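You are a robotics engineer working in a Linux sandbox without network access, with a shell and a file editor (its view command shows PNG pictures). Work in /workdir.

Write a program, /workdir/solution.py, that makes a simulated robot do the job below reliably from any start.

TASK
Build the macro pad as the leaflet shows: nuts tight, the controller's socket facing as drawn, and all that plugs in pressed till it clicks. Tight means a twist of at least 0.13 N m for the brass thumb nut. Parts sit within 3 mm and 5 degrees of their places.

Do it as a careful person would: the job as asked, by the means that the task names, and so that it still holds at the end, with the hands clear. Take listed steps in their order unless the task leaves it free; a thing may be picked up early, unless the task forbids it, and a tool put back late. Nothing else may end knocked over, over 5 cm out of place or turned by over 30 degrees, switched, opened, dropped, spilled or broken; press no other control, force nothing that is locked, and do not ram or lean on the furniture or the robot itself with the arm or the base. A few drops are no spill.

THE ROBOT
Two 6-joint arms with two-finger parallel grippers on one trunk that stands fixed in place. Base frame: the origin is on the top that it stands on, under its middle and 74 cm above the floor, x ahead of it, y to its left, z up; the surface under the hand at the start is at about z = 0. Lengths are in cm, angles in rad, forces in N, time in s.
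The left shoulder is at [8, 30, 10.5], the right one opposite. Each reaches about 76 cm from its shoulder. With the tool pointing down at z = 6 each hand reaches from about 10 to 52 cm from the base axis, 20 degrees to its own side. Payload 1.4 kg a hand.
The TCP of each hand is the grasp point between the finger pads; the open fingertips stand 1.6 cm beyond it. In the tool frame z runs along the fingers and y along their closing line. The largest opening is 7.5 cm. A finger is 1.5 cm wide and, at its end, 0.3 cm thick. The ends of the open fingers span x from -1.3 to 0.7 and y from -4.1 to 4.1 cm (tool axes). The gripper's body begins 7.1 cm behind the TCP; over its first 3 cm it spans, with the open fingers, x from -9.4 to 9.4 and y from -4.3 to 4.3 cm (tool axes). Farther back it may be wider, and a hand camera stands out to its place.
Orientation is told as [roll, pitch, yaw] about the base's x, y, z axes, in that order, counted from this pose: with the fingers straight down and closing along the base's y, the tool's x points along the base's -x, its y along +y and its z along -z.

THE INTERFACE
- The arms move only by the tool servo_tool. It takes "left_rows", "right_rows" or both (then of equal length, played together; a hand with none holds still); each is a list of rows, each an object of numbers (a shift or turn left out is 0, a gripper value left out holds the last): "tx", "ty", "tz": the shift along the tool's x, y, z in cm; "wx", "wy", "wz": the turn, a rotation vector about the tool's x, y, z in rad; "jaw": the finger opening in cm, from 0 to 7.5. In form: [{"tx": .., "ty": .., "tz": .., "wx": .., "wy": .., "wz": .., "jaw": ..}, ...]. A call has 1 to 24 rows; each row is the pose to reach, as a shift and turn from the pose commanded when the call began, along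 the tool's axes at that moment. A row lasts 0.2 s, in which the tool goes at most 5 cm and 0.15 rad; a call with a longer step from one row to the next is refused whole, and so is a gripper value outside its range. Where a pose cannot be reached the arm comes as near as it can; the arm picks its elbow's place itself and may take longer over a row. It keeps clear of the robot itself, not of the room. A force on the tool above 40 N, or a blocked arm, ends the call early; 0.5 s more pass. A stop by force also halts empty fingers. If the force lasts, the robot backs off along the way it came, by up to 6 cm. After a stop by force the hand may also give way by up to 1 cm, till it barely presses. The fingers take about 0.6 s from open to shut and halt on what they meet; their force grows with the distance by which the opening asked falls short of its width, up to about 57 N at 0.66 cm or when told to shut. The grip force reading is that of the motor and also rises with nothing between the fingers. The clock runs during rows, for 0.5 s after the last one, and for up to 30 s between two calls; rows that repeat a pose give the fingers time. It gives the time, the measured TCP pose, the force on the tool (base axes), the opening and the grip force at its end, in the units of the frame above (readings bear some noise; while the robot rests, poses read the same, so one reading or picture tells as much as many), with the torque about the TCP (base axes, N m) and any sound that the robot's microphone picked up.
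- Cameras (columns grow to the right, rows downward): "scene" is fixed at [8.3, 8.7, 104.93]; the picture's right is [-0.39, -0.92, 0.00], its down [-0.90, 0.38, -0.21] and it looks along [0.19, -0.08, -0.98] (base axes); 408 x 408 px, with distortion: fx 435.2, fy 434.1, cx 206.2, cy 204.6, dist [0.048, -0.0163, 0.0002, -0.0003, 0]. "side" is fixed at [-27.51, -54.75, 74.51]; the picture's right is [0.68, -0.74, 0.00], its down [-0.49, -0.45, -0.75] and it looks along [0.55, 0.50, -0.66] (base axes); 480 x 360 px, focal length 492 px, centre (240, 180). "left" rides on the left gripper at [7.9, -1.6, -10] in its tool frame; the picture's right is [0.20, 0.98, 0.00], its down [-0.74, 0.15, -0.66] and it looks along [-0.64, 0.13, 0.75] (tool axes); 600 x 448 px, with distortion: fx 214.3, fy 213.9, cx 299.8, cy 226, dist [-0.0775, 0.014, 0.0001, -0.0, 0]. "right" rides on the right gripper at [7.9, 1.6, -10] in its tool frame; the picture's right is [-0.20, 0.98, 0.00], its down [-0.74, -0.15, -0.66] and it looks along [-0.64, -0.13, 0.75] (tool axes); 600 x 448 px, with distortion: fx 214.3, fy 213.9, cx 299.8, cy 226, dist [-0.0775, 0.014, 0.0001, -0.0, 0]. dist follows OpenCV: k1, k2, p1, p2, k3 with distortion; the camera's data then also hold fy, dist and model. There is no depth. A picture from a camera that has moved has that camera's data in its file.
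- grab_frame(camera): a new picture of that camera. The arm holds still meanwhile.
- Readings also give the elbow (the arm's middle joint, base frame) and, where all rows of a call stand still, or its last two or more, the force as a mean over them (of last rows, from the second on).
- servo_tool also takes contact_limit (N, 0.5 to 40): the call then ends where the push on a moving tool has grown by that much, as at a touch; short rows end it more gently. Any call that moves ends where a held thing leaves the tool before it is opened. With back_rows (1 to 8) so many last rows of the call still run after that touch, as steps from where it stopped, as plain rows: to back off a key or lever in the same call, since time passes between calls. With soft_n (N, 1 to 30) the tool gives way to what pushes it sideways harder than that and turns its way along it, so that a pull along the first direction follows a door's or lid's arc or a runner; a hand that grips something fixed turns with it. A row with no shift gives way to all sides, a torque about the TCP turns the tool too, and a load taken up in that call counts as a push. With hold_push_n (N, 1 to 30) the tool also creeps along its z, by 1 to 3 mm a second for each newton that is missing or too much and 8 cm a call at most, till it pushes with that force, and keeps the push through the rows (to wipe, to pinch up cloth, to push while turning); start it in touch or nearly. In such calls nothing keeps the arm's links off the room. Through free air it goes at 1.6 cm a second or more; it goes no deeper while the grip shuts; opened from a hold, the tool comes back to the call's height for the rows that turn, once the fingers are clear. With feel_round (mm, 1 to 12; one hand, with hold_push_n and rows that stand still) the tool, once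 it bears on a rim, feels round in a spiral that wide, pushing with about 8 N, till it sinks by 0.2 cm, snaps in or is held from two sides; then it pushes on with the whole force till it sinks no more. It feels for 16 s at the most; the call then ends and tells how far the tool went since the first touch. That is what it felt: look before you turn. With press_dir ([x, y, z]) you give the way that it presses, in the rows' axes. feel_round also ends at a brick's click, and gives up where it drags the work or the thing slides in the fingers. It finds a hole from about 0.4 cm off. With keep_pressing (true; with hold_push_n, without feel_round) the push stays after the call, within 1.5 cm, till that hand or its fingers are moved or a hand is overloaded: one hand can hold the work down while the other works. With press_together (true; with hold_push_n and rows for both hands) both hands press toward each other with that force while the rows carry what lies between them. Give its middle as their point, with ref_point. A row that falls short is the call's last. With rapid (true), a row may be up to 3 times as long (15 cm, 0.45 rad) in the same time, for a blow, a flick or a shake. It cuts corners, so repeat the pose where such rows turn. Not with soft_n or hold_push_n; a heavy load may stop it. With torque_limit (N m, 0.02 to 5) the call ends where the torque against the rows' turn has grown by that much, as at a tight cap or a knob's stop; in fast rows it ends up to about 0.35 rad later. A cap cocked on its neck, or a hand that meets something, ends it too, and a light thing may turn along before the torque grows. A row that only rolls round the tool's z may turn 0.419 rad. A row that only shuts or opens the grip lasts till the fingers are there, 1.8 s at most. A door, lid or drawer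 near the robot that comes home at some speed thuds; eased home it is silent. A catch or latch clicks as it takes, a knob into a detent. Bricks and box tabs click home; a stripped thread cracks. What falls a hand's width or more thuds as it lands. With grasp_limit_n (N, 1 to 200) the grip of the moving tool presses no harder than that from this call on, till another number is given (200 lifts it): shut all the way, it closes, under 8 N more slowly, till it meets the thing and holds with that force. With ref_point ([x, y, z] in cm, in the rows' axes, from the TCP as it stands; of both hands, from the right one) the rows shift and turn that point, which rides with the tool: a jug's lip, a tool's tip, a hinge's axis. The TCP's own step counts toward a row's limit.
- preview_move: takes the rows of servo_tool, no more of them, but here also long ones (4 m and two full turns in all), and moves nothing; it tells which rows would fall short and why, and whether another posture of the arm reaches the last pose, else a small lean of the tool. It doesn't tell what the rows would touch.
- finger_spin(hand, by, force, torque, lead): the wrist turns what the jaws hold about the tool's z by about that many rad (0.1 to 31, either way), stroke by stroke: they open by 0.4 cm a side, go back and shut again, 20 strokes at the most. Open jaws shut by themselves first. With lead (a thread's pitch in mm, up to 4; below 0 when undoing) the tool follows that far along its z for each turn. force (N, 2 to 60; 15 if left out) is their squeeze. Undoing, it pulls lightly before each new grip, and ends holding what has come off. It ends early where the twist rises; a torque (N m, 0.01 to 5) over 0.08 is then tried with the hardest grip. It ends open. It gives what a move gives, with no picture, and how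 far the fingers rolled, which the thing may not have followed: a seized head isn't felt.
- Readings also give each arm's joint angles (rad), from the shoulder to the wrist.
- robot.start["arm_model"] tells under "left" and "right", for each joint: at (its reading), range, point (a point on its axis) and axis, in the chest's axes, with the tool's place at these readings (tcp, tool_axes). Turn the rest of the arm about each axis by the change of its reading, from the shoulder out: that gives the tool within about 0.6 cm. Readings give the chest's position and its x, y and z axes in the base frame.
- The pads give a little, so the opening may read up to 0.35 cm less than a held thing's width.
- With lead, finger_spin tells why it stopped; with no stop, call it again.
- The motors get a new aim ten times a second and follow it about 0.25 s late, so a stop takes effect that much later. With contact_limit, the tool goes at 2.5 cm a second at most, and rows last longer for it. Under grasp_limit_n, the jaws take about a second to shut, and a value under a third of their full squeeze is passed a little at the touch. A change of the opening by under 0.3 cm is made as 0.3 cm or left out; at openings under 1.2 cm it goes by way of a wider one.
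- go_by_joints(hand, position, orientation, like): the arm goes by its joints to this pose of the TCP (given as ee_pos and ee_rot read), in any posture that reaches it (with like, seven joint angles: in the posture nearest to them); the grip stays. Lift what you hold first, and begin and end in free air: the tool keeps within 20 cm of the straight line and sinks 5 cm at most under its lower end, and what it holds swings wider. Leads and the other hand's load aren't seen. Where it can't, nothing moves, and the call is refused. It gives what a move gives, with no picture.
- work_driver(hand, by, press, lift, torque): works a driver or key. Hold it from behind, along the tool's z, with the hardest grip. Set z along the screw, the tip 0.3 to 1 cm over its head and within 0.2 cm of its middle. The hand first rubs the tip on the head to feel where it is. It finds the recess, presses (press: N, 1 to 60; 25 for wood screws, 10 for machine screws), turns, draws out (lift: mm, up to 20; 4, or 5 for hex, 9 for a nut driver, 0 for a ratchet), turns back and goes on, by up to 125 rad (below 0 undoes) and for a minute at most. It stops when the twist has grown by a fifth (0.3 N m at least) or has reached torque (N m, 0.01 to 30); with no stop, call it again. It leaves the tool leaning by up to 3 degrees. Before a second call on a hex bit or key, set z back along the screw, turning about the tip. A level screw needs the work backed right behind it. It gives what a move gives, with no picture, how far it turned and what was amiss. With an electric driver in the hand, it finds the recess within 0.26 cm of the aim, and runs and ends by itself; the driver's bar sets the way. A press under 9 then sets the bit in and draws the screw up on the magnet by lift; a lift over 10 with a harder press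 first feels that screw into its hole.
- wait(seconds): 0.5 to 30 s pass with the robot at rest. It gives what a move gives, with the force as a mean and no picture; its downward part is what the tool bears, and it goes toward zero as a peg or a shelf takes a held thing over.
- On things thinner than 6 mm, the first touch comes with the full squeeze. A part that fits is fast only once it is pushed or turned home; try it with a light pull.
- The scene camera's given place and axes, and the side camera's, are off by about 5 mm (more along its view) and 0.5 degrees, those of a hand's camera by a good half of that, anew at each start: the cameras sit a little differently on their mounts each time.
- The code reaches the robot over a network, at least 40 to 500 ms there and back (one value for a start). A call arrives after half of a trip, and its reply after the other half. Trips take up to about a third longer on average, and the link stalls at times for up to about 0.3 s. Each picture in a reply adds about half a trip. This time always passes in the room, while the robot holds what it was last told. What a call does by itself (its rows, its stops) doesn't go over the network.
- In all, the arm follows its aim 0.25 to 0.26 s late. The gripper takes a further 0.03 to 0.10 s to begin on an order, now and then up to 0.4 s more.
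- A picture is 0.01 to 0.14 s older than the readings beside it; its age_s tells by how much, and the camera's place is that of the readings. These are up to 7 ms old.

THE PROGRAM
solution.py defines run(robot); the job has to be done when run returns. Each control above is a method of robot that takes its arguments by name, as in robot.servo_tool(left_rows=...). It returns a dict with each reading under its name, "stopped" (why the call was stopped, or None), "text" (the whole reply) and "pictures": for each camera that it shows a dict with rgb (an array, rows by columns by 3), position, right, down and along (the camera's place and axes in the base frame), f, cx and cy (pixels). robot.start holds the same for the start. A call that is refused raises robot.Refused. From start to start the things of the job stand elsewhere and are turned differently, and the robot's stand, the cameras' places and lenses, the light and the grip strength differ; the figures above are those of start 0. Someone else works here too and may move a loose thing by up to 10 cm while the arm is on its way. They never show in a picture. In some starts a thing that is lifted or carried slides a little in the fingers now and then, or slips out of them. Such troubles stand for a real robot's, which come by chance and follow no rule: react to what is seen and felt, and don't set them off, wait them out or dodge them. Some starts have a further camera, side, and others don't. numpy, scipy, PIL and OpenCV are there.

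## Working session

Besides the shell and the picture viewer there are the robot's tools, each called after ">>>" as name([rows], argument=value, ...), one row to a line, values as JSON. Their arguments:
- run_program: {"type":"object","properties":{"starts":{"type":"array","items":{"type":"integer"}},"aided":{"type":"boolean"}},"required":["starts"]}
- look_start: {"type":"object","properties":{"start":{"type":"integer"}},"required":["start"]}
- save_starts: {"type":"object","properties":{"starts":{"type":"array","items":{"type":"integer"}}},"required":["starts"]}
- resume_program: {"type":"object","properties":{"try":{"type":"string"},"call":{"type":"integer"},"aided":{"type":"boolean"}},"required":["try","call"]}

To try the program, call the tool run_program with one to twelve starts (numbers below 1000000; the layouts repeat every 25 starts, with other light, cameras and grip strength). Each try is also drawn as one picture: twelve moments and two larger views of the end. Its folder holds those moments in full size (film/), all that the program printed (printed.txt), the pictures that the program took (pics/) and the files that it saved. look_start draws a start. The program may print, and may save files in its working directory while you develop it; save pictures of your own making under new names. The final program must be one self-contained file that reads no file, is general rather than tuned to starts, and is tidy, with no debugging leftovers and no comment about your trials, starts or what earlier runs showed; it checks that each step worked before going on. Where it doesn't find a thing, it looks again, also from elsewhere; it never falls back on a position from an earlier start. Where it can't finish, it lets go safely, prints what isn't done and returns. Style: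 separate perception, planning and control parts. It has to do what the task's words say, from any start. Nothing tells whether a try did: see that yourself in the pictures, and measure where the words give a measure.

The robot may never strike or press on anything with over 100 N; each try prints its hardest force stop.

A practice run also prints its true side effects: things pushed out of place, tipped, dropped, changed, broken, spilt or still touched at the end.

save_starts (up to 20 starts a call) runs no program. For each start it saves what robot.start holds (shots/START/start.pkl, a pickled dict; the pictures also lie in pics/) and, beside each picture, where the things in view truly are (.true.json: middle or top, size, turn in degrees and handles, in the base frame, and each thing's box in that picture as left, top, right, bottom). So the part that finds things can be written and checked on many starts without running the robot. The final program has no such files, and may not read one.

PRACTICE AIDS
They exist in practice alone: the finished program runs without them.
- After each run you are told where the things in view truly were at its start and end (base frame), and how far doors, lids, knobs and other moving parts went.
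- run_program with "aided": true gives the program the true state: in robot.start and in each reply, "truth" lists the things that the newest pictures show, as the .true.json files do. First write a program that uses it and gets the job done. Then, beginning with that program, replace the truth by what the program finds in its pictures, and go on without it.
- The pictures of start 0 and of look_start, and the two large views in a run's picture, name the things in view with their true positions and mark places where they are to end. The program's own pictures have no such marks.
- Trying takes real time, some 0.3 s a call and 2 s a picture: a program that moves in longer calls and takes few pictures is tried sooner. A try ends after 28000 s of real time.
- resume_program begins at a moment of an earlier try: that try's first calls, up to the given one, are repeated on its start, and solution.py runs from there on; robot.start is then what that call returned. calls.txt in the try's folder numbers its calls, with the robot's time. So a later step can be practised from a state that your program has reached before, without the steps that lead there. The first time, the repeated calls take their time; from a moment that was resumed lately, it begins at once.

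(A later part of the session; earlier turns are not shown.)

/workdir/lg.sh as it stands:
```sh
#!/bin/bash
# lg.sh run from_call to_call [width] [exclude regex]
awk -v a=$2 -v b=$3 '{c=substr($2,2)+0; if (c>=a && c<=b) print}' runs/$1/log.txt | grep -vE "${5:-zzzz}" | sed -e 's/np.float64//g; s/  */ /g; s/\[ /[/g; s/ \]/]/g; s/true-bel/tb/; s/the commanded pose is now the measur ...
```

```bash
cd /workdir && sed -n 345,365p runs/066_start94/log.txt | cut -c1-330; ./lg.sh 066_start94 753 800 200 | head -30; cat vw.py | head -40
```

```text
1450.5 c864   in hand NO 5/16 [ 0. -0. -0.  0.  0. -0.] true ?
1450.5 c864   pad 125/132 good=True [-0.04 -0.   -0.1   0.05]
1450.5 c864   rim [0.03 0.56 0.33] held moved [-0.04 -0.01  0.06] w1.66 gf51.0 F[-0.1, -0.6, 3.2] true ? yaw -1 True err [0.05 0.06]
1453.5 c865   seek True 1 [ 0.09 -0.09  0.12]
1455.1 c866    ! ['heard: snap']
1457.8 c868   home True [ 0.12 -0.11  0.02] w1.66 gf50.3 F[0.7, 0.0, -0.9] true ?
1460.4 c870 ===== 22 plug in the knob (real 2546 s, cpu 90)
1460.4 c870 take knob [ 55.64 -41.61   0.  ] y-22 t0.0 right cost 1.5 yaw 15 at [-0.18 -0.05  1.94] pitch 11 fit=False touch=False
1466.4 c872   confirm NO true ? []
1468.2 c874   confirm NO true ? []
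1470.3 c875 search knob 1 views: None
1480.7 c881 tour 3 views
1480.7 c881 search knob 3 views: None
1560.4 c915 tour 16 views
1560.4 c915 search knob 16 views: None
1560.4 c915 TROUBLE the knob is not to be seen ['attempt', 'insert', 'fetch', 'uncover', 'locate']
1560.4 c915 search knob 1 views: None
1571.3 c919 tour 2 views
1571.3 c919 search knob 2 views: None
1655.8 c955 tour 16 views
1655.8 c955 search knob 16 views: None
1262.5 c753 tour 3 views
1262.5 c753 search yellow keycap 3 views: None
1336.5 c787 tour 16 views
1336.5 c787 search yellow keycap 16 views: [30.01 5.78 0.] y72 t0.0 tb [-0.11 0.02 0.06] dy1 tilt0
1336.5 c787 take yellow keycap [30.01 5.78 0.] y72 t0.0 right cost 0.3 yaw 90 at [0. 0. 1.91] pitch 0 fit=True touch=False
1346.7 c789 confirm [0.04 0.13 0. 0. 0. 0.95] tb [0.01 -0.06 0.06] dy-0 tilt0 ['ap 0.98', '#1 0.80', '#1 0.80']
# vw.py run start call,call,... [cols] [scale] [box]: views with believed outlines
import sys
from rec import *
run,s=sys.argv[1],int(sys.argv[1].split('start')[1]); calls=eval('['+sys.argv[2]+']'); cols=int(sys.argv[3]); sc=float(sys.argv[4]); box=eval(sys.argv[5]) if len(sys.argv)>5 else (0,0,600,448)
V=views_of(run,s); R=recs(run); ims=[]
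for c in calls:
    i=min(range(len(V)),key=lambda i:abs(R[i]['call']-c)); v=V[i]; r=v.rec
    im=(255*(v.raw[...,::-1]/255.)**.75).astype(np.uint8); im=up(im[box[1]:box[3],box[0]:box[2]],sc)
    def dots(P,col):
        for p in (v.project(P)-box[:2]+.5)*sc-.5:
            if np.abs(p).max()<5000: cv2.circle(im,tuple(int(x) for x in p.round()),0 if sc<1.5 else 1,col,-1)
    if len(sys.argv)<7:
        if r['thing']:
            t=NAMED[r['thing']]; dots(carry(v.hand@r['held'],t.points if t in LAYERS else t.corners),(0,0,255))
        if r['pad'] is not None: t=NAMED[r['top']]; dots(carry(r['pad']@shifted(z=LAYER_TOP[t]),t.points),(0,255,255))
    ims.append(cv2.putText(im,f"c{r['call']} {r['where']}",(3,14),0,.5,(0,255,255)))
cv2.imwrite('v/a.png',montage(ims,cols))
```

View /workdir/runs/066_start94/film.png

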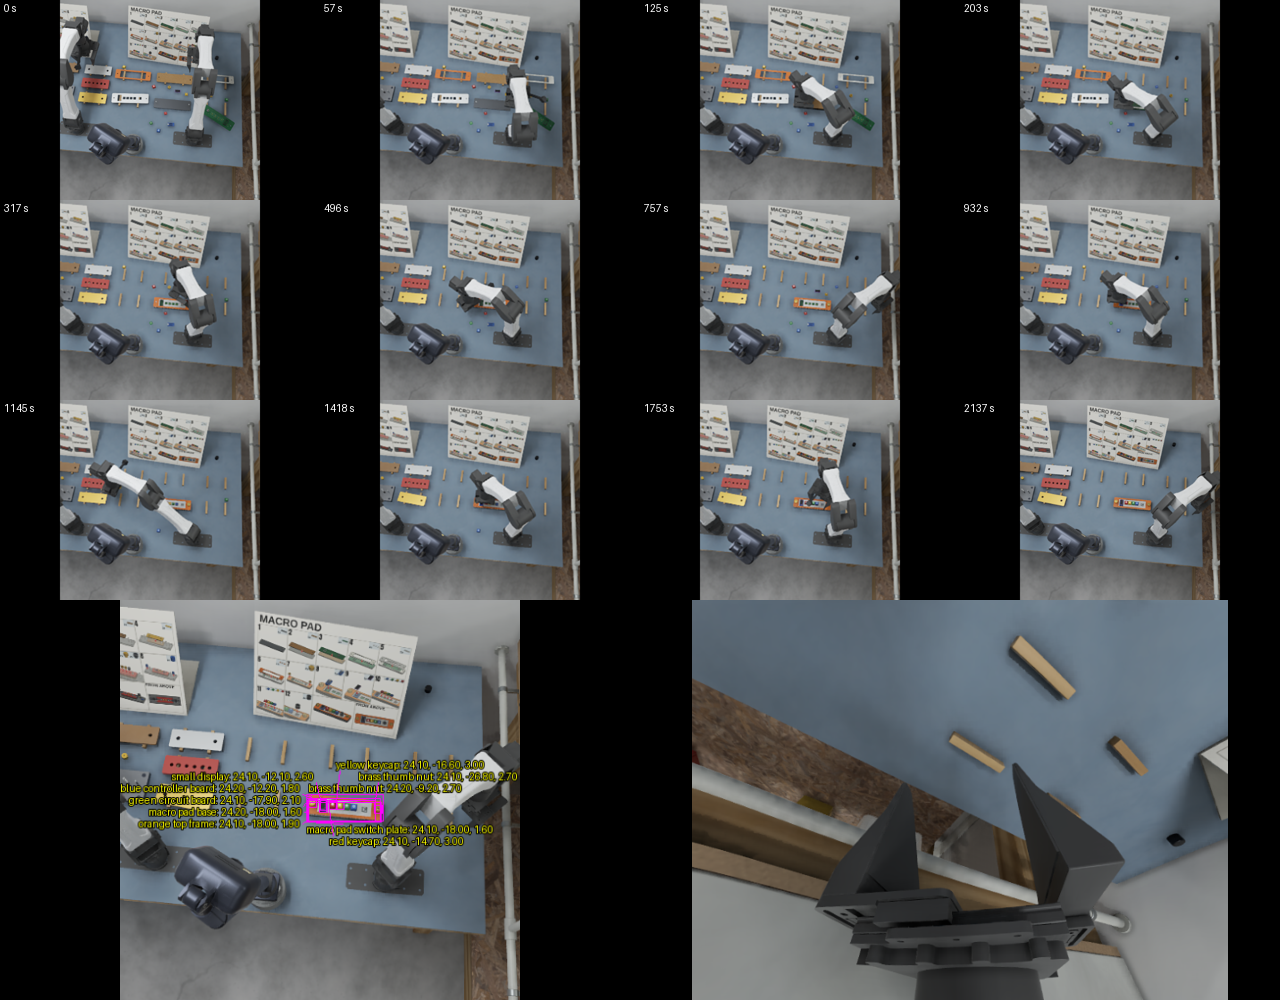

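```bash
cd /workdir && python3 vw.py 066_start94 "872,874,877,879,881" 3 0.8 "(0,0,600,448)" x; cat src/40_scene.py
```

```text
# ================================================================ perception: the whole table

ON_PAD = np.array([0.2, 0.2, 0.05, 0.003, 0.003, 0.01])      # how far the pad may be from where it was last seen


def table_end(views):
    """The y at which the table ends on the right, as far as the right hand has seen it."""
    grid = Grid(1.0, (0, 48), (-110, -28))
    rgb, worth = mosaic([view for view in views if view.body.side == "right"], grid, 0.0)
    seen = worth > 0.8
    share = (table_like(tones(rgb)) & seen).sum(0) / np.maximum(seen.sum(0), 8)
    bare = np.convolve(share, np.ones(3) / 3, "same") < 0.15
    return float(grid.y[0, np.nonzero(bare[:-1])[0].max(initial=0)] + 2)


def lies_at(frame, place):
    """Whether a plate seen at this pose lies flat at that place."""
    gap = twist_of(inverse(place) @ frame)
    return norm(gap[:2]) < 0.4 and gap[2] < 0.3 and norm(gap[3:]) < 0.04


class Scene:
    """All that the views have told about the table."""

    def __init__(self, bodies):
        self.atlas = Atlas(bodies)
        self.views = []              # those that tell where the table is bare
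        self.marks = {}              # plate: Landmark, for the plates that lie open to view
        self.finds = []              # what looks like loose small parts
        self.last_seen = {}          # thing: pose, for things that are lost
        self.unsteady = set()        # parts that may have toppled
        self.refuted = collections.defaultdict(list)      # plate: poses at which a close look did not show it
        self.top = None              # the pad's highest layer so far
        self.pad_in_top = None       # the pad's frame, whose origin is the middle of its foot, in that layer's
        self.table_end = -40.0       # y of the table's right edge; other furniture stands beyond it
        self.kit_end = 40.0          # y beyond which things belong to another job
        self.leaflets = np.array([(47.0, y) for y in range(-100, 60, 2)])      # points along the leaflets' feet

    @property
    def pad(self):
        return levelled(self.marks[self.top].frame @ self.pad_in_top, 0)

    def in_kit(self, x, y, slack=0.0):
        return (x > -3) & (x < 62) & (y > self.table_end) & (y < self.kit_end + slack)

    def calibrate(self, views):
        """Finds the arms' errors and the plates in the views of a first survey."""
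        self.views, self.atlas.views = list(views), list(views)
        for body in self.atlas.bodies:
            body.mount = shifted(*camera_shift([view for view in views if view.body is body])) @ body.mount
        for view in views:
            view.update()
            view.mask_robot()
        self.atlas.settle_ties(tie_points(views))
        self.table_end = table_end(views)
        for _ in range(2):
            for plate in (TOP_FRAME, SWITCH_PLATE, BOARD, SPACER, CORK, BASE):
                if plate not in self.marks or not self.marks[plate].sightings:
                    self.marks.pop(plate, None)
                    self.find_plate(plate, views)
                if plate is TOP_FRAME and plate in self.marks:
                    self.kit_end = self.marks[plate].frame[1, 3] + 14
            for plate, mark in self.marks.items():
                sightings = [Sighting(view, plate, mark.frame, 0.3) for view in best_views(views, mark.frame, 12)]
                mark.sightings = [sighting for sighting in sightings if sighting.good]
            self.atlas.settle(4)
        self.take_stock(views)

    def take_stock(self, views):
        """Finds the small parts and the leaflets in the views of a whole survey."""
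        self.views, self.finds = list(views), []
        self.find_leaflets()
        self.find_parts(PARTS, views)

    def find_leaflets(self):
        """They stand at the table's far side, where no view shows a wide stretch of it."""
        grid = Grid(1.0, (43, 64), (self.table_end + 2, 50))
        points = grid.points(0.3)
        blocked = (~self.vacant(points) & (self.heights(points, 1.0) == 0)).astype(np.uint8)
        blocked = cv2.morphologyEx(blocked, cv2.MORPH_CLOSE, np.ones((3, 3)))
        blocked = cv2.dilate(cv2.erode(blocked, np.ones((9, 17))), np.ones((9, 15)))
        blocked[-1] = 1
        self.leaflets = np.c_[grid.x[blocked.argmax(0), 0] - 1.0, grid.y[0]]

    def find_plate(self, plate, views, slack=0.0):
        known = [(other, mark.frame) for other, mark in self.marks.items()]
        frame = find_plate(views, plate, lambda x, y: self.in_kit(x, y, slack) & (x < 54), known, self.refuted[plate],
                           plate in self.last_seen)
        if frame is not None:
            self.note(plate, turned_like(plate, frame, self.last_seen[plate]) if plate in self.last_seen else frame)

    def find_parts(self, parts, views, near=None):
        def allowed(x, y):
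            printed = x > np.interp(y, *self.leaflets.T[::-1]) + 4      # on a leaflet
            return ~printed & self.in_kit(x, y, 10) & (near is None or np.hypot(x - near[0, 3], y - near[1, 3]) < 14)

        for view in views:
            self.mask_pad(view)
        shades = sorted({part.shades[0] for part in parts} | ({"black"} if DISPLAY in parts else set()))
        fresh = find_parts(views, shades, allowed, [part for part in parts if part.toppled and part in self.unsteady])
        self.finds = fresh + [old for old in self.finds if all(distance(old.frame, new.frame) > 1.4 for new in fresh)]

    def search(self, thing, views, near):
        """Looks for a lost thing in these views, near a place or everywhere."""
        if thing in LAYERS:
            self.find_plate(thing, views, 10.0)
        else:
            self.find_parts((thing,), views, near)

    def note(self, plate, frame):
        """Takes a plate as a landmark from now on."""
        heights = (plate.thickness,) if plate is BASE else (plate.thickness, STICK_TOP + plate.thickness)
        self.marks[plate] = Landmark(frame, (LAYER_TOP[plate],) if plate is self.top else heights)
        self.atlas.landmarks.append(self.marks[plate])

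    def note_top(self, plate, frame, pad):
        """Takes a plate as the pad's highest layer."""
        self.marks.pop(self.top, None)
        self.top, self.pad_in_top = plate, inverse(levelled(frame, LAYER_TOP[plate])) @ pad
        self.note(plate, frame)

    def note_laid(self, plate, frame, pad, view):
        """Takes a plate as the pad's highest layer if the view shows it at this pose; False if it does not."""
        sighting = Sighting(view, plate, frame, 0.3)
        if not sighting.good or not lies_at(sighting.frame, frame):
            return False
        seen = levelled(sighting.frame, frame[2, 3])
        self.note_top(plate, seen, blend(pad, seen @ inverse(frame) @ pad, 0.5))
        return True

    def expect(self, thing, frame):
        """Notes that a thing has been put at this pose; one that may topple has to be looked at again."""
        self.last_seen[thing.whole] = frame
        if thing in LAYERS:
            self.note(thing, frame)
        elif not thing.whole.toppled:
            self.finds.append(Find(thing, 1.0, frame))

    def lose(self, thing, frame):
        """Forgets that a thing is at this pose."""
        self.last_seen[thing.whole] = frame
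        self.marks.pop(thing, None)
        self.finds = [find for find in self.finds if find.part.whole is not thing.whole or distance(find.frame, frame) > 1.4]

    def finds_of(self, part):
        """What looks like a part, upright or toppled, the likeliest first."""
        return sorted((find for find in self.finds if find.part.whole is part), key=lambda find: -find.score)

    def sure_finds(self, part):
        """The likeliest of those, as many as the kit has of the part."""
        return self.finds_of(part)[:2 if part is NUT else 1]

    def whereabouts(self, thing):
        """A thing's pose; None if it is not known."""
        if thing in LAYERS:
            return self.marks[thing].frame if thing in self.marks else None
        return next((find.frame for find in self.finds_of(thing)), None)

    def hindrance(self, thing):
        """What has to be moved before a thing can be taken: a plate that lies on it, or its own toppled form; or None."""
        if thing in LAYERS:
            return self.lying_on(thing)
        form = self.finds_of(thing)[0].part
        return None if form is thing else form

    def confirm(self, thing, frame, view):
        """A thing's pose as a close view shows it; None if it is not where it was thought to be."""
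        if thing in LAYERS:
            sighting = Sighting(view, thing, frame, 0.3)
            if sighting.good and (thing.turns > 1 or facing([view], thing, sighting.frame) > -0.15):
                return sighting.frame
            self.refuted[thing].append(frame)
            self.lose(thing, frame)
            return None
        self.lose(thing, frame)
        self.unsteady |= {thing} & {DISPLAY}
        self.find_parts((thing.whole,), [view], frame)
        if thing is CONTROLLER:      # glare may leave too little of its colour for a patch that shows its middle
            self.finds += [find for find in [fit_part([view], thing, frame[:3, 3])] if find.score > 0.7]
        upright = thing in PARTS
        near = [turned_like(thing, find.frame, frame) for find in self.finds_of(thing.whole) if (find.part in PARTS) == upright]
        weights = np.repeat([1, 4 if upright else 2], 3)
        return next((seen for seen in near if norm(twist_of(inverse(frame) @ seen) * weights) < 1.0), None)

    def add(self, view):
        """Takes in a new view."""
        self.views.append(view)
        self.atlas.views.append(view)
        for plate, mark in self.marks.items():
            if best_views([view], mark.frame, 1):
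                sighting = Sighting(view, plate, mark.frame, 0.2)
                if sighting.good:
                    mark.sightings.append(sighting)
        self.atlas.settle(1)
        for old in self.atlas.views[-20:-1]:
            old.forget()
        for old in self.atlas.views[:-20]:
            old.retire()

    def pad_in(self, view):
        """The pad's frame as a view shows it, and whether it shows that well; None if the pad is not where it was."""
        frame = self.marks[self.top].frame
        fit = Fit([view], self.top, frame, ON_PAD, (6, 4, 3, 2, 2))
        if fit.refuted:
            self.lose(self.top, frame)
            return None, False
        if fit.good and norm(twist_of(inverse(frame) @ fit.frame) * [1, 1, 0, 0, 0, 8]) > 0.3:
            self.note(self.top, fit.frame)
        return levelled(fit.frame, fit.frame[2, 3]) @ self.pad_in_top, fit.good

    def mask_pad(self, view):
        if self.top in self.marks:
            view.mask_solid(carry(self.pad, np.vstack([slab(HALF_LENGTH + 0.2, HALF_WIDTH + 0.2, 0, LAYER_TOP[self.top]),
                                                       slab(POST_U + 1, 1.5, PAD_TOP)])))

    def things(self):
        """Each thing whose pose is known, with that pose."""
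        return ([(plate, mark.frame) for plate, mark in self.marks.items()]
                + [(find.part, find.frame) for part in PARTS for find in self.sure_finds(part)])

    def heights(self, points, margin, but=()):
        """How high the known things, but for these, reach within a margin of these points."""
        tops = np.zeros(points.shape[:-1])
        for thing, frame in self.things():
            if thing not in but:
                inside, above = over(thing, frame, points, margin)
                if inside.any():
                    tops = np.maximum(tops, inside * (self._pad_heights(points, margin) if thing is self.top else
                                                      points[..., 2] - above + thing.relief(carry(inverse(frame), points), margin)))
        return tops

    def _pad_heights(self, points, margin):
        local = carry(inverse(self.pad), points)
        tops = [LAYER_TOP[plate] + plate.relief(local, margin) for plate in LAYERS[:LAYERS.index(self.top) + 1]]
        return np.max(tops + [PAD_TOP * (np.abs(local[..., 1]) < 1.8 + margin) * (self.top is TOP_FRAME)], 0)

    def lying_on(self, plate):
        """The loose plate that lies on this one, if there is any."""
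        points = carry(self.marks[plate].frame, [(u, v, 0) for u in np.linspace(-9.8, 9.8, 21) for v in (-2.6, 0, 2.6)])
        for other, mark in self.marks.items():
            inside, above = over(other, mark.frame, points, 0.0)
            if other not in (plate, self.top) and inside.any() and np.median(above[inside]) < 0:
                return other
        return None

    def vacant(self, points):
        """Whether some view sees bare table through each of these points."""
        return np.any([view.ground_at(points) == BARE for view in self.views], 0)

    def occupied(self, points, thing, frame):
        """Whether some view sees something through each of these points that is not this thing."""
        seen = np.zeros(points.shape[:-1], bool)
        levels = np.linspace(0, frame[2, 3] + thing.relief(np.zeros(3), 20.0), 4)
        for view in self.views:
            eye = view.camera[:3, 3]
            own = [over(thing, frame, eye + (points - eye) * (level - eye[2]) / (points[..., 2:] - eye[2]), 0.3)[0] for level in levels]
            seen |= (view.ground_at(points) == TAKEN) & ~np.any(own, 0)
        return seen
```

View /workdir/v/a.png

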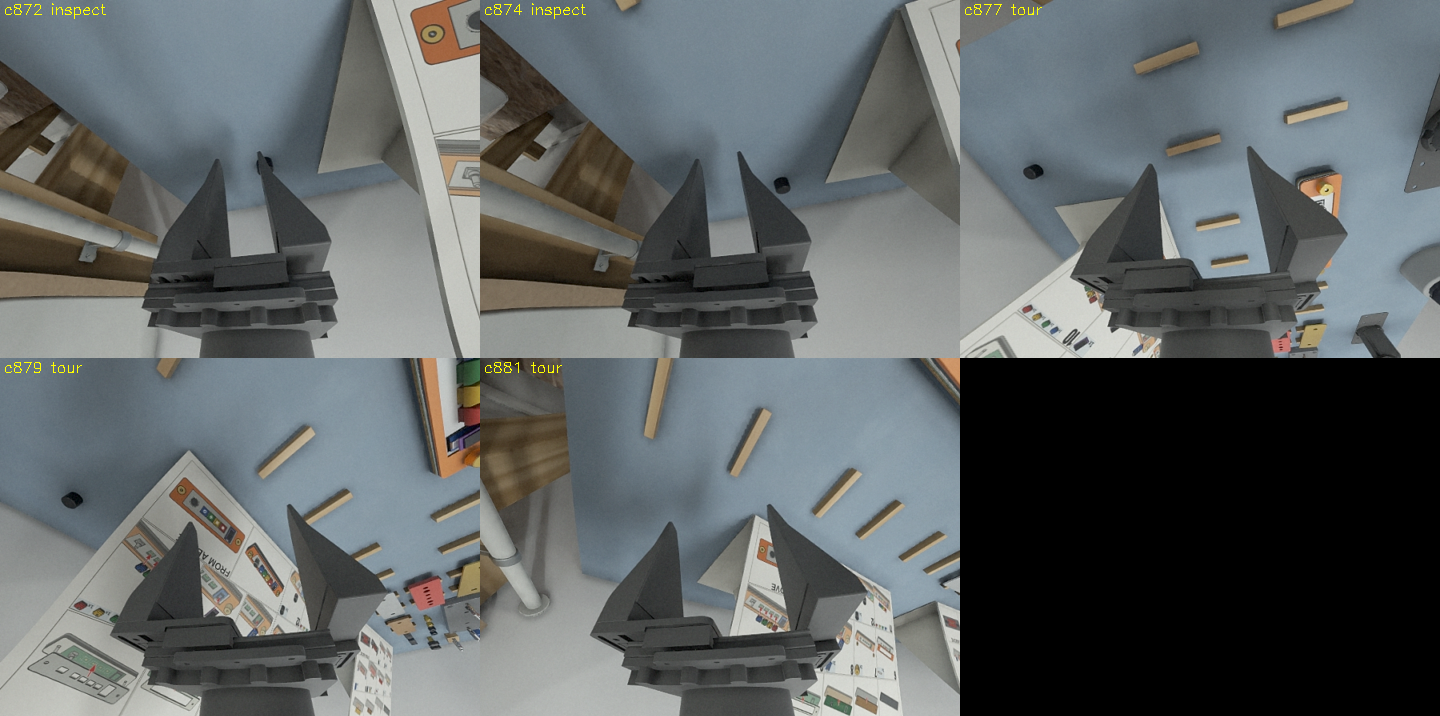

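```bash
cd /workdir && cat src/33_parts.py src/25_kit.py
```

```text
# ================================================================ perception: small parts

BLOB_HEIGHT = 0.75
ON_TABLE = np.array([0.5, 0.5, 0.03, 0.005, 0.005, 0.3])      # how far a part on the table may be from a first guess
IN_HAND = np.array([0.2, 0.2, 0.03, 0.001, 0.001, 0.001])     # the same in the fingers, which square it up

PAINT_WEIGHTS = np.array([0.3, 1.5, 2.0])                    # hue counts most, since shadows and glare change the brightness

Find = collections.namedtuple("Find", "part score frame")


def find_blobs(view, shade):
    """The places of the patches of a shade that are about as large as a small part."""
    low, high = np.array(SHADES[shade], np.float32).T
    mask = cv2.inRange(view.tones, low - TONE_BLUR / 2, high + TONE_BLUR / 2) & (255 * (view.clearance > 2)).astype(np.uint8)
    _, _, stats, middles = cv2.connectedComponentsWithStats(cv2.morphologyEx(mask, cv2.MORPH_CLOSE, np.ones((5, 5))))
    places = view.on_plane(middles[1:], BLOB_HEIGHT)
    scales = view.lens.focal[0] / carry(inverse(view.camera), places)[:, 2]
    areas, spans = stats[1:, 4] / scales ** 2, stats[1:, 2:4].max(1) / scales
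    return places[(areas > 0.35) & (stats[1:, 4] > 8) & (spans < 6.5) & (view.sharpness(places) > 3)]


def closest_views(views, place, count):
    """The views that show a small place best."""
    ring = place + disc(1.2, 0)[::3]
    worth = np.array([view.sharpness(place) * (view.camera[2, 3] / norm(view.camera[:3, 3] - place))
                      * view.shows(view.project(ring), 3).mean() ** 2 for view in views])
    return [views[i] for i in np.argsort(-worth)[:count] if worth[i] > max(1.0, 0.55 * worth.max())]


def resemblance(view, part, frame):
    """How well a drawing of the part's colour at this pose matches the view: 1 at best."""
    pixels = view.project(carry(frame, part.corners))
    corner = np.floor(pixels.min(0)) - 4
    width, height = np.minimum(np.ceil(pixels.max(0)) + 5 - corner, 200).astype(int)
    drawing = np.zeros((3 * height, 3 * width), np.uint8)
    for solid, value in [(part.corners, 255)] + [(solid, 0) for solid in part.trim]:
        fill_hull(drawing, 3 * (view.project(carry(frame, solid)) - corner) + 1, value)
    drawn = cv2.GaussianBlur(cv2.resize(drawing, (width, height), interpolation=cv2.INTER_AREA) / 255, (0, 0), 1.0)
    window = np.stack(np.meshgrid(np.arange(width), np.arange(height)), -1) + corner
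    shown, rgb = view.shows(window, 2), sample(view.rgb, window)
    drawn, tone = drawn[shown], tones(rgb[shown])
    own = likeness(tone, part.shades[0]) * drawn
    if own.sum() < 1:
        return 0.0
    tint = (tone - NEUTRAL) * ([1, 0, 0] if part is KNOB else [0, 1, 2])
    usual = own @ tint / own.sum()
    seen = np.clip(tint @ usual / (usual @ usual), 0, 1)
    for shade in part.shades[1:]:
        seen = np.maximum(seen, drawn * likeness(tone, shade))
    return (1 - ((seen - drawn) ** 2).sum() / (drawn ** 2).sum()) * min(1.0, own.sum() / drawn.sum() / part.share)


def fit_part(views, part, place):
    """The pose on the table near a place at which a part best matches the views."""
    fits = []
    for yaw in np.arange(0, math.pi / max(part.turns // 2, 1), 0.53) if part.turns else [0]:
        fit = Fit(views, part, flat_pose(*place[:2], 0, yaw), ON_TABLE, (8, 5, 4, 3, 2))
        for turned in (fit.frame, fit.frame @ HALF_TURN) if part.turns == 1 else (fit.frame,):
            looks = np.mean(sorted(resemblance(view, part, turned) for view in views)[-2:])
            fits.append((0.75 * looks + 0.25 * fit.agreeing / max(fit.shown, 20), levelled(turned, 0)))
    return Find(part, *max(fits, key=lambda fit: fit[0]))


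class Patch:
    """The piece of a view round a small part, to which paintings of the part are compared."""

    def __init__(self, view, shade, place):
        pixels = view.project(place + disc(2.1, -0.3, 0.5))
        self.view, self.corner = view, np.floor(pixels.min(0))
        self.size = np.minimum(np.ceil(pixels.max(0)) - self.corner, 160).astype(int)
        window = np.stack(np.meshgrid(*map(np.arange, self.size)), -1) + self.corner
        rgb, self.shown = sample(view.rgb, window), view.shows(window, 2)
        self.tones = tones(rgb)
        own, bare = likeness(self.tones, shade) * self.shown + 1e-6, table_like(self.tones) * self.shown + 1e-6
        own *= np.linalg.norm(self.tones[..., 1:], axis=-1) ** 4
        own, bare = (np.tensordot(weights, rgb, 2) / weights.sum() for weights in (own, bare))
        self.paints = np.array([bare, own, [0.25 * bare[0]] * 3, [1.5 * bare[0]] * 3], np.float32)
        self.weights = PAINT_WEIGHTS / max(norm(tones(own)[1:]), 0.3)
        self.blank = self.misfit(self.paints[0])

    def misfit(self, painting):
        square = (((self.tones - tones(painting)) * self.weights) ** 2).sum(-1)[self.shown]
        return (square / (square + 1)).sum()

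    def gain(self, thing, frame):
        """How much better the thing at this pose explains the patch than bare table does, in square cm."""
        to_camera = inverse(self.view.camera) @ frame @ thing.lie
        canvas = np.zeros((3 * self.size[1], 3 * self.size[0]), np.uint8)
        for solid, paint in thing.solids[::1 if inverse(to_camera)[2, 3] > 0.6 else -1]:
            fill_hull(canvas, 3 * (self.view.lens.project(carry(to_camera, solid)) - self.corner) + 1, paint)
        painting = cv2.GaussianBlur(cv2.resize(self.paints[canvas], tuple(self.size), interpolation=cv2.INTER_AREA), (0, 0), 1.0)
        return (self.blank - self.misfit(painting)) * (to_camera[2, 3] / self.view.lens.focal[0]) ** 2


def fit_stance(patches, thing, place):
    """The pose on the table near a place at which a painting of a thing best matches the patches, with its gain."""
    def climb(gain, spot, strides):
        for stride in strides:
            for _ in range(4):
                tries = [spot + way * stride * axis for axis in np.eye(3) for way in (1, -1)]
                better, there = max(((worth(other), other) for other in tries), key=lambda pair: pair[0])
                if better <= gain:
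                    break
                gain, spot = better, there
        return gain, spot

    def worth(spot):
        return np.mean([patch.gain(thing, flat_pose(spot[0], spot[1], 0, 0.7 * spot[2])) for patch in patches])

    starts = [np.r_[place[:2], yaw / 0.7] for yaw in np.arange(0, 2 * math.pi / thing.turns, math.pi / 6)]
    rough = sorted((climb(worth(spot), spot, (0.3,)) for spot in starts), key=lambda pair: -pair[0])
    gain, spot = max((climb(*pair, (0.15, 0.07, 0.03)) for pair in rough[:3]), key=lambda pair: pair[0])
    return gain, flat_pose(spot[0], spot[1], 0, 0.7 * spot[2])


def refined(find, views):
    """A find with its best pose: the display's dark rims mislead, so it is placed by its painting."""
    if find.part is not DISPLAY or find.score < DISPLAY.least:
        return find
    _, frame = fit_stance([Patch(view, "purple", find.frame[:3, 3] + BLOB_HEIGHT * UP) for view in views], DISPLAY, find.frame[:3, 3])
    return find._replace(frame=frame)


def find_toppled(views, part, place):
    """How a part lies at a place if it has toppled there; None if it has not."""
    patches = [Patch(view, part.shades[0], place) for view in views]
    upright = max(fit_stance(patches, other, place)[0] for other in PARTS if other.solids and other.shades == part.shades)
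    gain, frame, form = max(((*fit_stance(patches, form, place), form) for form in part.toppled), key=lambda fit: fit[0])
    return Find(form, 0.8, frame) if gain > max(0.4, upright * (1.1 if part is DISPLAY else 0.92)) else None


def find_parts(views, shades, allowed, unsteady):
    """For each patch of these shades in an allowed place, the part that it is most like; unsteady parts may have toppled."""
    finds = []
    for shade in shades:
        places = np.vstack([find_blobs(view, shade) for view in views])
        places = places[allowed(places[:, 0], places[:, 1])]
        while len(places):
            close = np.linalg.norm(places[:, None] - places, axis=-1) < 1.0
            place = np.median(places[close[close.sum(1).argmax()]], 0)
            places = places[np.linalg.norm(places - place, axis=1) > 1.6]
            near = closest_views(views, place, 3)
            if near:
                fits = [fit_part(near, part, place) for part in PARTS if shade in part.shades]
                finds.append(refined(max(fits, key=lambda find: find.score), near))
                finds += filter(None, (find_toppled(near, part, place) for part in unsteady if shade == part.shades[0]))
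    kept = []
    for find in sorted(finds, key=lambda find: (find.part in PARTS, -find.score)):
        if find.score > find.part.least and all(distance(find.frame, other.frame) > 1.4 for other in kept):
            kept.append(find)
    return kept


def in_hand(view, thing, guess):
    """The pose of a thing in the fingers; None if the view does not show it well."""
    if thing in LAYERS:
        fit = Sighting(view, thing, guess, 0.3)
        if fit.good:
            return fit.frame
        lengthwise = (inverse(fit.frame) @ guess)[0, 3]      # with both ends hidden, the view can't tell this
        return fit.frame @ shifted(x=lengthwise) if fit.agreeing >= max(45, 0.6 * fit.shown) else None
    slides = [shifted(*slide * view.hand[:3, 0]) @ guess for slide in np.arange(-10, 11) / 10]      # along the pads
    fit, share, painted = Fit([view], thing, guess, IN_HAND, (5, 3, 2, 2)), 0.65, None
    if thing is DISPLAY:
        patch = Patch(view, "purple", guess[:3, 3] + 0.6 * UP)
        gains = [patch.gain(thing, slid) for slid in slides]
        if max(gains) > max(gains[10] + 0.45, 0.7):
            painted = shifted(*0.08 * view.hand[:3, 0]) @ slides[np.argmax(gains)]
            fit = Fit([view], thing, painted, IN_HAND, (3, 2, 2))
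    elif fit.agreeing < 0.3 * fit.shown:
        fit, share = max((Fit([view], thing, slid, IN_HAND, (5, 3, 2, 2)) for slid in slides[2::4]), key=lambda fit: fit.agreeing), 0.75
    return fit.frame if fit.agreeing >= max(7, share * fit.shown) else painted


# ================================================================ the kit, as the leaflet draws it

# The pad's axes: u runs from the controller to the knob, the USB socket faces +v, z is up.
HALF_LENGTH, HALF_WIDTH = 10.0, 2.8
POST_U, POST_TOP, PAD_TOP = 8.8, 3.2, 3.8
STICK_TOP = 1.2
CONTROLLER_U, KNOB_U = -5.8, 5.4
KEY_U = {"red": -3.25, "yellow": -1.35, "green": 0.55, "blue": 2.45}

# Colours, as ranges of brightness, warmth and greenness (see tones).
SHADES = {
    "grey": ((-1.0, 0.45), (0.11, 0.24), (-0.05, 0.03)),
    "white": ((0.05, 1.2), (0.14, 0.33), (-0.04, 0.04)),
    "cork": ((-0.6, 0.4), (0.62, 0.95), (0.0, 0.11)),
    "orange": ((-0.6, 0.4), (1.0, 1.9), (-0.1, 0.14)),
    "paled": ((-0.5, 0.6), (0.4, 1.0), (-0.13, -0.05)),
    "board": ((-1.3, 0.4), (-0.3, 0.25), (0.17, 1.0)),
    "black": ((-3.0, -0.85), (-0.2, 0.35), (-0.12, 0.1)),
    "neutral": ((-3.0, 2.0), (0.12, 0.3), (-0.13, 0.04)),
    "glare": ((0.6, 2.0), (0.15, 1.2), (-0.05, 0.3)),
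    "red": ((-1.3, 0.8), (0.55, 1.7), (-0.7, -0.15)),
    "yellow": ((-1.2, 0.9), (0.6, 1.7), (0.15, 0.6)),
    "green": ((-1.4, 0.6), (-0.15, 0.25), (0.22, 0.8)),
    "blue": ((-1.4, 0.5), (-1.3, -0.25), (-0.16, 0.08)),
    "sheen": ((-1.4, 0.9), (-1.3, -0.17), (-0.16, 0.06)),
    "purple": ((-1.5, 0.3), (-0.2, 0.17), (-0.6, -0.13)),
}
NEUTRAL = np.array([0.0, 0.1, 0.0])      # between the table and what has no colour


def rim_samples(u, v, half_u, half_v, corner, inward=False):
    """Points (u, v) along a rounded rectangle, each with the direction that leads off the plate."""
    rows = []
    for quarter in range(4):
        angle = quarter * math.pi / 2
        out, along = np.array([math.cos(angle), math.sin(angle)]), np.array([-math.sin(angle), math.cos(angle)])
        deep, long = (half_u, half_v) if quarter % 2 == 0 else (half_v, half_u)
        straight = long - max(corner, 0.25)
        if straight > 0.1:
            rows += [np.r_[out * deep + along * t, out] for t in np.linspace(-straight, straight, int(5 * straight) + 2)]
        for turn in (0.39, 1.18) if corner > 0.2 else ():
            slant = out * math.cos(turn) + along * math.sin(turn)
            rows.append(np.r_[out * (deep - corner) + along * (long - corner) + slant * corner, slant])
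    return (np.array(rows) + [u, v, 0, 0]) * ([1, 1, -1, -1] if inward else 1)


def slab(half_u, half_v, *heights, u=0.0, v=0.0):
    return np.array([(u + a * half_u, v + b * half_v, z) for z in heights for a in (-1, 1) for b in (-1, 1)])


def disc(radius, *heights):
    return np.array([(radius * math.cos(a), radius * math.sin(a), z) for z in heights
                     for a in np.linspace(0, 2 * math.pi, 24, endpoint=False)])


class Plate:
    """A layer of the pad.  Its frame's origin is the middle of its top."""

    half_sizes = np.array([HALF_LENGTH, HALF_WIDTH])
    balls = np.array([(u, v, 0, 1.2) for u in np.linspace(-9, 9, 7) for v in (-1.8, 1.8)])

    def __init__(self, name, shades, thickness, windows=(), fittings=(), telltales=(), holed=True):
        self.name, self.thickness = name, thickness
        self.shades = shades                             # its own shade, then others that it shows
        self.windows = list(windows)                     # u, half length, half width
        self.fittings = list(fittings)                   # the same and a height, for things that stand on it
        self.telltales = np.array(telltales)             # points that have its shade only if it is turned end for end
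        self.turns = 1 if len(telltales) else 2          # in how many ways it looks the same
        self.rest = thickness                            # its frame's height on the table
        self.whole, self.toppled = self, []
        self.corners = slab(HALF_LENGTH + 0.1, HALF_WIDTH + 0.1, 0, -thickness)
        rims = [rim_samples(0, 0, HALF_LENGTH, HALF_WIDTH, 0.6)]
        rims += [rim_samples(u, 0, half_u, half_v, 0, True) for u, half_u, half_v in windows]
        rims += [rim_samples(u, 0, 0.3, 0.3, 0.3, True) for u in (-POST_U, POST_U) if holed]
        samples = np.vstack(rims)
        self.points, self.normals = (np.c_[samples[:, i:i + 2], np.zeros(len(samples))] for i in (0, 2))
        self.vague = 1.0 + (np.abs(np.abs(samples[:, 0]) - POST_U) + np.abs(samples[:, 1]) < 0.5)

    def outline(self, seen, rough):
        """Points on the rims; for each, the way off the plate in the picture, its flank's width and its vagueness."""
        pixels = seen(self.points)
        along = unit(seen(self.points + 0.02 * np.cross(UP, self.normals)) - pixels)
        across = np.c_[-along[:, 1], along[:, 0]]
        outward = ((seen(self.points + 0.02 * self.normals) - pixels) * across).sum(1) / 0.02
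        across *= np.sign(outward)[:, None]
        flank = np.maximum(((seen(self.points - UP * self.thickness) - pixels) * across).sum(1), 0)
        points = self.points - np.outer(flank > 0, UP) * self.thickness * (1.0 if rough else 0.5)
        return [values[np.abs(outward) > 2.5] for values in (points, across, flank, self.vague)]

    def covers(self, u, v):
        """Whether the plate's top is at these places."""
        inside = (np.abs(u) < HALF_LENGTH) & (np.abs(v) < HALF_WIDTH)
        for middle, half_u, half_v, *_ in self.windows + self.fittings:
            inside &= (np.abs(u - middle) > half_u) | (np.abs(v) > half_v)
        return inside

    def relief(self, local, margin):
        """How far above its frame's plane it reaches within a margin of these points."""
        return np.max([height * (np.abs(local[..., 0] - u) < half_u + margin) * (np.abs(local[..., 1]) < half_v + margin)
                       for u, half_u, half_v, height in self.fittings] + [0 * local[..., 0]], 0)


BASE = Plate("base", ("grey",), 0.89, fittings=[(u, 0.3, 0.3, POST_TOP - 0.89) for u in (-POST_U, POST_U)], holed=False)
CORK = Plate("cork sheet", ("cork",), 0.2)
BOARD = Plate("circuit board", ("board",), 0.16, fittings=[(CONTROLLER_U, 0.85, 1.6, 0.5), (KNOB_U, 0.6, 0.6, 2.0)],
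              telltales=np.vstack([slab(0.15, 0.3, 0.6, u=KNOB_U + 0.2), slab(0.4, 1.45, 0.35, u=CONTROLLER_U)]))
SPACER = Plate("spacer", ("white",), 0.2, [(0, 7.15, 2.0)])
SWITCH_PLATE = Plate("switch plate", ("white",), 0.3,
                     [(CONTROLLER_U, 1.0, 1.8), (KNOB_U, 0.75, 0.75)] + [(u, 0.7, 0.7) for u in KEY_U.values()],
                     telltales=np.vstack([slab(0.4, 1.25, 0, u=CONTROLLER_U), slab(0.05, 0.3, 0, u=-3.55)]))
TOP_FRAME = Plate("top frame", ("orange", "paled"), 0.3, [(0, 7.15, 2.0)])
LAYERS = (BASE, CORK, BOARD, SPACER, SWITCH_PLATE, TOP_FRAME)
LAYER_TOP = dict(zip(LAYERS, np.cumsum([plate.thickness for plate in LAYERS])))
HALF_TURN = flat_pose(yaw=math.pi)


class Part:
    """A small part.  Its frame's origin is the middle of its foot; its axes are the pad's once it is in place."""

    def __init__(self, name, shades, turns, body, trim=(), share=0.4, least=0.55, solids=(), topples=()):
        self.name, self.shades = name, shades      # its own shade, then others that it shows
        self.share = share                         # the least part of it that has its own shade
        self.least = least                         # the least score at which something counts as this part
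        self.turns = turns                         # in how many ways it looks the same; 0 if it is round
        self.corners = np.vstack(body)
        self.trim = trim                           # solids on the body that have another colour
        self.solids = solids                       # all of it from the foot up, each solid with its paint
        self.half_sizes, self.rest, self.top = self.corners[:, :2].max(0), 0.0, self.corners[:, 2].max()
        self.balls = np.array([(0, 0, 0.8, 1.0)])
        self.whole, self.lie = self, np.eye(4)
        self.toppled = [Toppled(self, angle) for angle in topples]

    def relief(self, local, margin):
        return self.top

    def outline(self, seen, rough):
        """The same as a plate's, along the part's silhouette."""
        pixels = seen(self.corners)
        loop = cv2.convexHull(pixels.astype(np.float32), returnPoints=False)[:, 0]
        loop = np.r_[loop, loop[0]]
        edges = np.diff(pixels[loop], axis=0)
        arc = np.r_[0, np.cumsum(np.linalg.norm(edges, axis=1))]
        places = (np.arange(40) + 0.5) * arc[-1] / 40
        points = np.stack([np.interp(places, arc, values) for values in self.corners[loop].T], 1)
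        along = unit(edges)[np.clip(np.searchsorted(arc, places) - 1, 0, len(edges) - 1)]
        return points, np.c_[along[:, 1], -along[:, 0]], np.zeros(40), np.ones(40)


class Toppled(Part):
    """A part that has fallen over about its v axis, taken as a thing of its own with a level frame."""

    def __init__(self, part, angle):
        def lie(tilt):
            corners = carry(pose(rotation([0, tilt, 0])), np.vstack([solid for solid, _ in part.solids]))
            return pose(rotation([0, tilt, 0]), [-(corners[:, 0].max() + corners[:, 0].min()) / 2, 0, -corners[:, 2].min()])

        super().__init__(part.name, part.shades, part.turns if angle == math.pi else 1,
                         [carry(lie(angle), solid) for solid, _ in part.solids], solids=part.solids)
        self.whole, self.lie = part, lie(angle)      # the part, and its pose in this frame
        self.roll = min(angle, 1.2)                  # how far a hand turns it back in one go
        self.righting = lie(angle - self.roll) @ inverse(self.lie)      # what that does to this frame


OWN, DARK, LIGHT = 1, 2, 3      # paints
NUT = Part("nut", ("yellow", "glare"), 0, [disc(0.87, 0.3, 1.23), disc(0.8, 1.3)], [disc(0.2, 1.3)], share=0.05)
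KNOB = Part("knob", ("black", "neutral"), 0, [disc(1.0, 0, 1.48), disc(0.9, 1.58)], share=0.2, least=0.7)
CONTROLLER = Part("controller", ("blue", "sheen"), 1, [slab(0.9, 1.7, 0.64, 0.8)],
                  [slab(0.42, 0.33, 0.8, 1.1, v=1.45)] + [slab(0.06, 0.8, 0.8, 1.2, u=u) for u in (-0.42, 0.42)]
                  + [slab(0.48, 0.06, 0.8, 1.2, v=v) for v in (-0.74, 0.74)], share=0.1, least=0.4)
DISPLAY_SOLIDS = [(slab(0.2, 0.55, 0, 0.57), DARK), (slab(0.74, 1.49, 0.57, 0.72), OWN), (slab(0.6, 1.27, 0.72, 0.98), DARK)]
DISPLAY = Part("display", ("purple", "neutral", "black"), 2, [solid for solid, _ in DISPLAY_SOLIDS[1:]], share=0.12, least=0.65,
               solids=DISPLAY_SOLIDS, topples=(0.785,))
SWITCH_BODY = np.vstack([slab(0.775, 0.775, 0.47, 0.57), slab(0.71, 0.71, 0.92), slab(0.59, 0.59, 1.12)])
SWITCH_STEM = disc(0.17, 1.12, 1.5)
SWITCHES = {colour: Part(colour + " switch", (colour,), 4, [SWITCH_BODY], [SWITCH_STEM], topples=(1.29, 1.68, 2.42),
                         solids=[(slab(0.66, 0.66, 0, 0.47), DARK), (SWITCH_BODY, OWN), (SWITCH_STEM, LIGHT)]) for colour in KEY_U}
CAP_BODY = np.vstack([slab(0.875, 0.875, 0), slab(0.835, 0.835, 0.5), slab(0.655, 0.655, 1.08)])
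CAPS = {colour: Part(colour + " keycap", (colour,), 4, [CAP_BODY], [disc(0.38, 1.08)], topples=(1.88, math.pi),
                     solids=[(CAP_BODY, OWN), (disc(0.3, 1.08, 1.09), LIGHT)]) for colour in KEY_U}
PARTS = (NUT, KNOB, CONTROLLER, DISPLAY, *SWITCHES.values(), *CAPS.values())


class Seat:
    """Where a small part goes."""

    def __init__(self, part, layer, u, height, rim, mouth):
        self.part, self.layer = part, layer      # the layer that carries it
        self.place = np.array([u, 0.0, height])
        self.rim = rim                           # how much higher the part stands if it misses the seat
        self.drop = rim - mouth                  # how far it sinks from there once it has found it


NUT_SEATS = [Seat(NUT, BASE, u, 2.05, 1.15, 0.53) for u in (-POST_U, POST_U)]
PLUG_SEATS = ([Seat(CONTROLLER, BOARD, CONTROLLER_U, 1.25, 0.5, 0.14), Seat(DISPLAY, BOARD, CONTROLLER_U, 2.05, 0.38, 0.16)]
              + [Seat(SWITCHES[colour], SWITCH_PLATE, u, 1.25, 0.5, 0.14) for colour, u in KEY_U.items()]
              + [Seat(CAPS[colour], SWITCH_PLATE, u, 2.42, 0.33, 0.13) for colour, u in KEY_U.items()]
              + [Seat(KNOB, BOARD, KNOB_U, 2.2, 1.05, 0.1)])


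def turned_like(thing, frame, other):
    """Of the poses in which a thing looks as it does in the one given, the nearest to another."""
    gap = wrapped(yaw_of(other) - yaw_of(frame))
    return frame @ flat_pose(yaw=gap - wrapped(gap, 2 * math.pi / thing.turns) if thing.turns else gap)
```

```bash
cd /workdir && python3 vw.py 066_start108 "597,639,645,745,848,852" 3 2.0 "(180,90,420,290)" x; grep -n "true\|tb" runs/066_start108/log.txt | grep -iE "laid|pad|plate" | head -20 | cut -c1-200; sed -n 1,75p runs/066_start108/log.txt | grep -E "=====|thread|laid|lower|TROUBLE" | cut -c1-220
```

```text
17: 110.0 c59   laid True 124/135 [-0.05  0.04  0.1  -0.03 -0.15  0.06] true-bel [ 0.16 -0.02  0.06] dy-0 tilt0
28: 141.4 c83   laid True 123/137 [ 0.16 -0.    0.1  -0.4  -0.08 -0.25] true-bel [ 0.1  -0.08  0.09] dy-0 tilt0
44: 198.0 c122   laid True 217/222 [-0.18  0.06  0.18  0.05 -0.13 -0.22] true-bel [-0.11 -0.07  0.06] dy-0 tilt0
54: 232.2 c149   laid True 222/237 [-0.04 -0.03 -0.04 -0.49  0.25 -0.11] true-bel [-0.    0.04  0.1 ] dy-0 tilt0
65: 273.7 c177   laid True 226/238 [-0.15  0.09  0.21  0.17 -0.14  0.22] true-bel [0.15 0.02 0.2 ] dy0 tilt0
   0.0 c0 ===== 0 look round (real 0 s, cpu 0)
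  57.3 c34 ===== 1 set up the base (real 188 s, cpu 20)
  57.3 c34 ===== 2 lay the cork sheet (real 198 s, cpu 23)
 106.3 c55   thread True (0, 0) [-0.   -0.1   1.49  0.33 -0.09  0.07] w5.55 gf13.7 F[-0.2, -0.4, 0.5]
 110.0 c59   laid True 124/135 [-0.05  0.04  0.1  -0.03 -0.15  0.06] true-bel [ 0.16 -0.02  0.06] dy-0 tilt0
 110.0 c59 ===== 3 lay the circuit board (real 283 s, cpu 25)
 137.5 c79   thread True (0, 0) [ 0.07 -0.    1.39  0.13 -0.35 -0.07] w1.09 gf54.7 F[0.0, 0.6, 1.1]
 141.4 c83   laid True 123/137 [ 0.16 -0.    0.1  -0.4  -0.08 -0.25] true-bel [ 0.1  -0.08  0.09] dy-0 tilt0
 141.4 c83 ===== 4 lay the spacer (real 329 s, cpu 27)
 179.7 c108   thread False (0, 0) [-0.06  0.05  2.91 -0.19  0.43  0.43] w5.55 gf13.0 F[0.7, -0.4, -2.0]
 194.3 c118   thread True (0, 0) [-0.16 -0.02  1.27 -0.3  -0.15 -0.07] w5.55 gf13.1 F[0.0, 0.9, 1.0]
 198.0 c122   laid True 217/222 [-0.18  0.06  0.18  0.05 -0.13 -0.22] true-bel [-0.11 -0.07  0.06] dy-0 tilt0
 198.0 c122 ===== 5 lay the switch plate (real 415 s, cpu 29)
 228.6 c145   thread True (0, 0) [ 0.07  0.05  1.02  0.33 -0.22 -0.15] w5.58 gf15.5 F[0.7, -1.8, -0.8]
 232.2 c149   laid True 222/237 [-0.04 -0.03 -0.04 -0.49  0.25 -0.11] true-bel [-0.    0.04  0.1 ] dy-0 tilt0
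 232.2 c149 ===== 6 lay the top frame (real 455 s, cpu 30)
 270.8 c174   thread True (0, 0) [-0.07  0.14  0.32 -0.66  0.3   0.08] w5.54 gf12.1 F[0.7, 0.7, -0.5]
 273.7 c177   laid True 226/238 [-0.15  0.09  0.21  0.17 -0.14  0.22] true-bel [0.15 0.02 0.2 ] dy0 tilt0
 273.7 c177 ===== 7 look for the small parts (real 515 s, cpu 32)
 337.6 c212 ===== 8 start the first nut (real 592 s, cpu 43)
```

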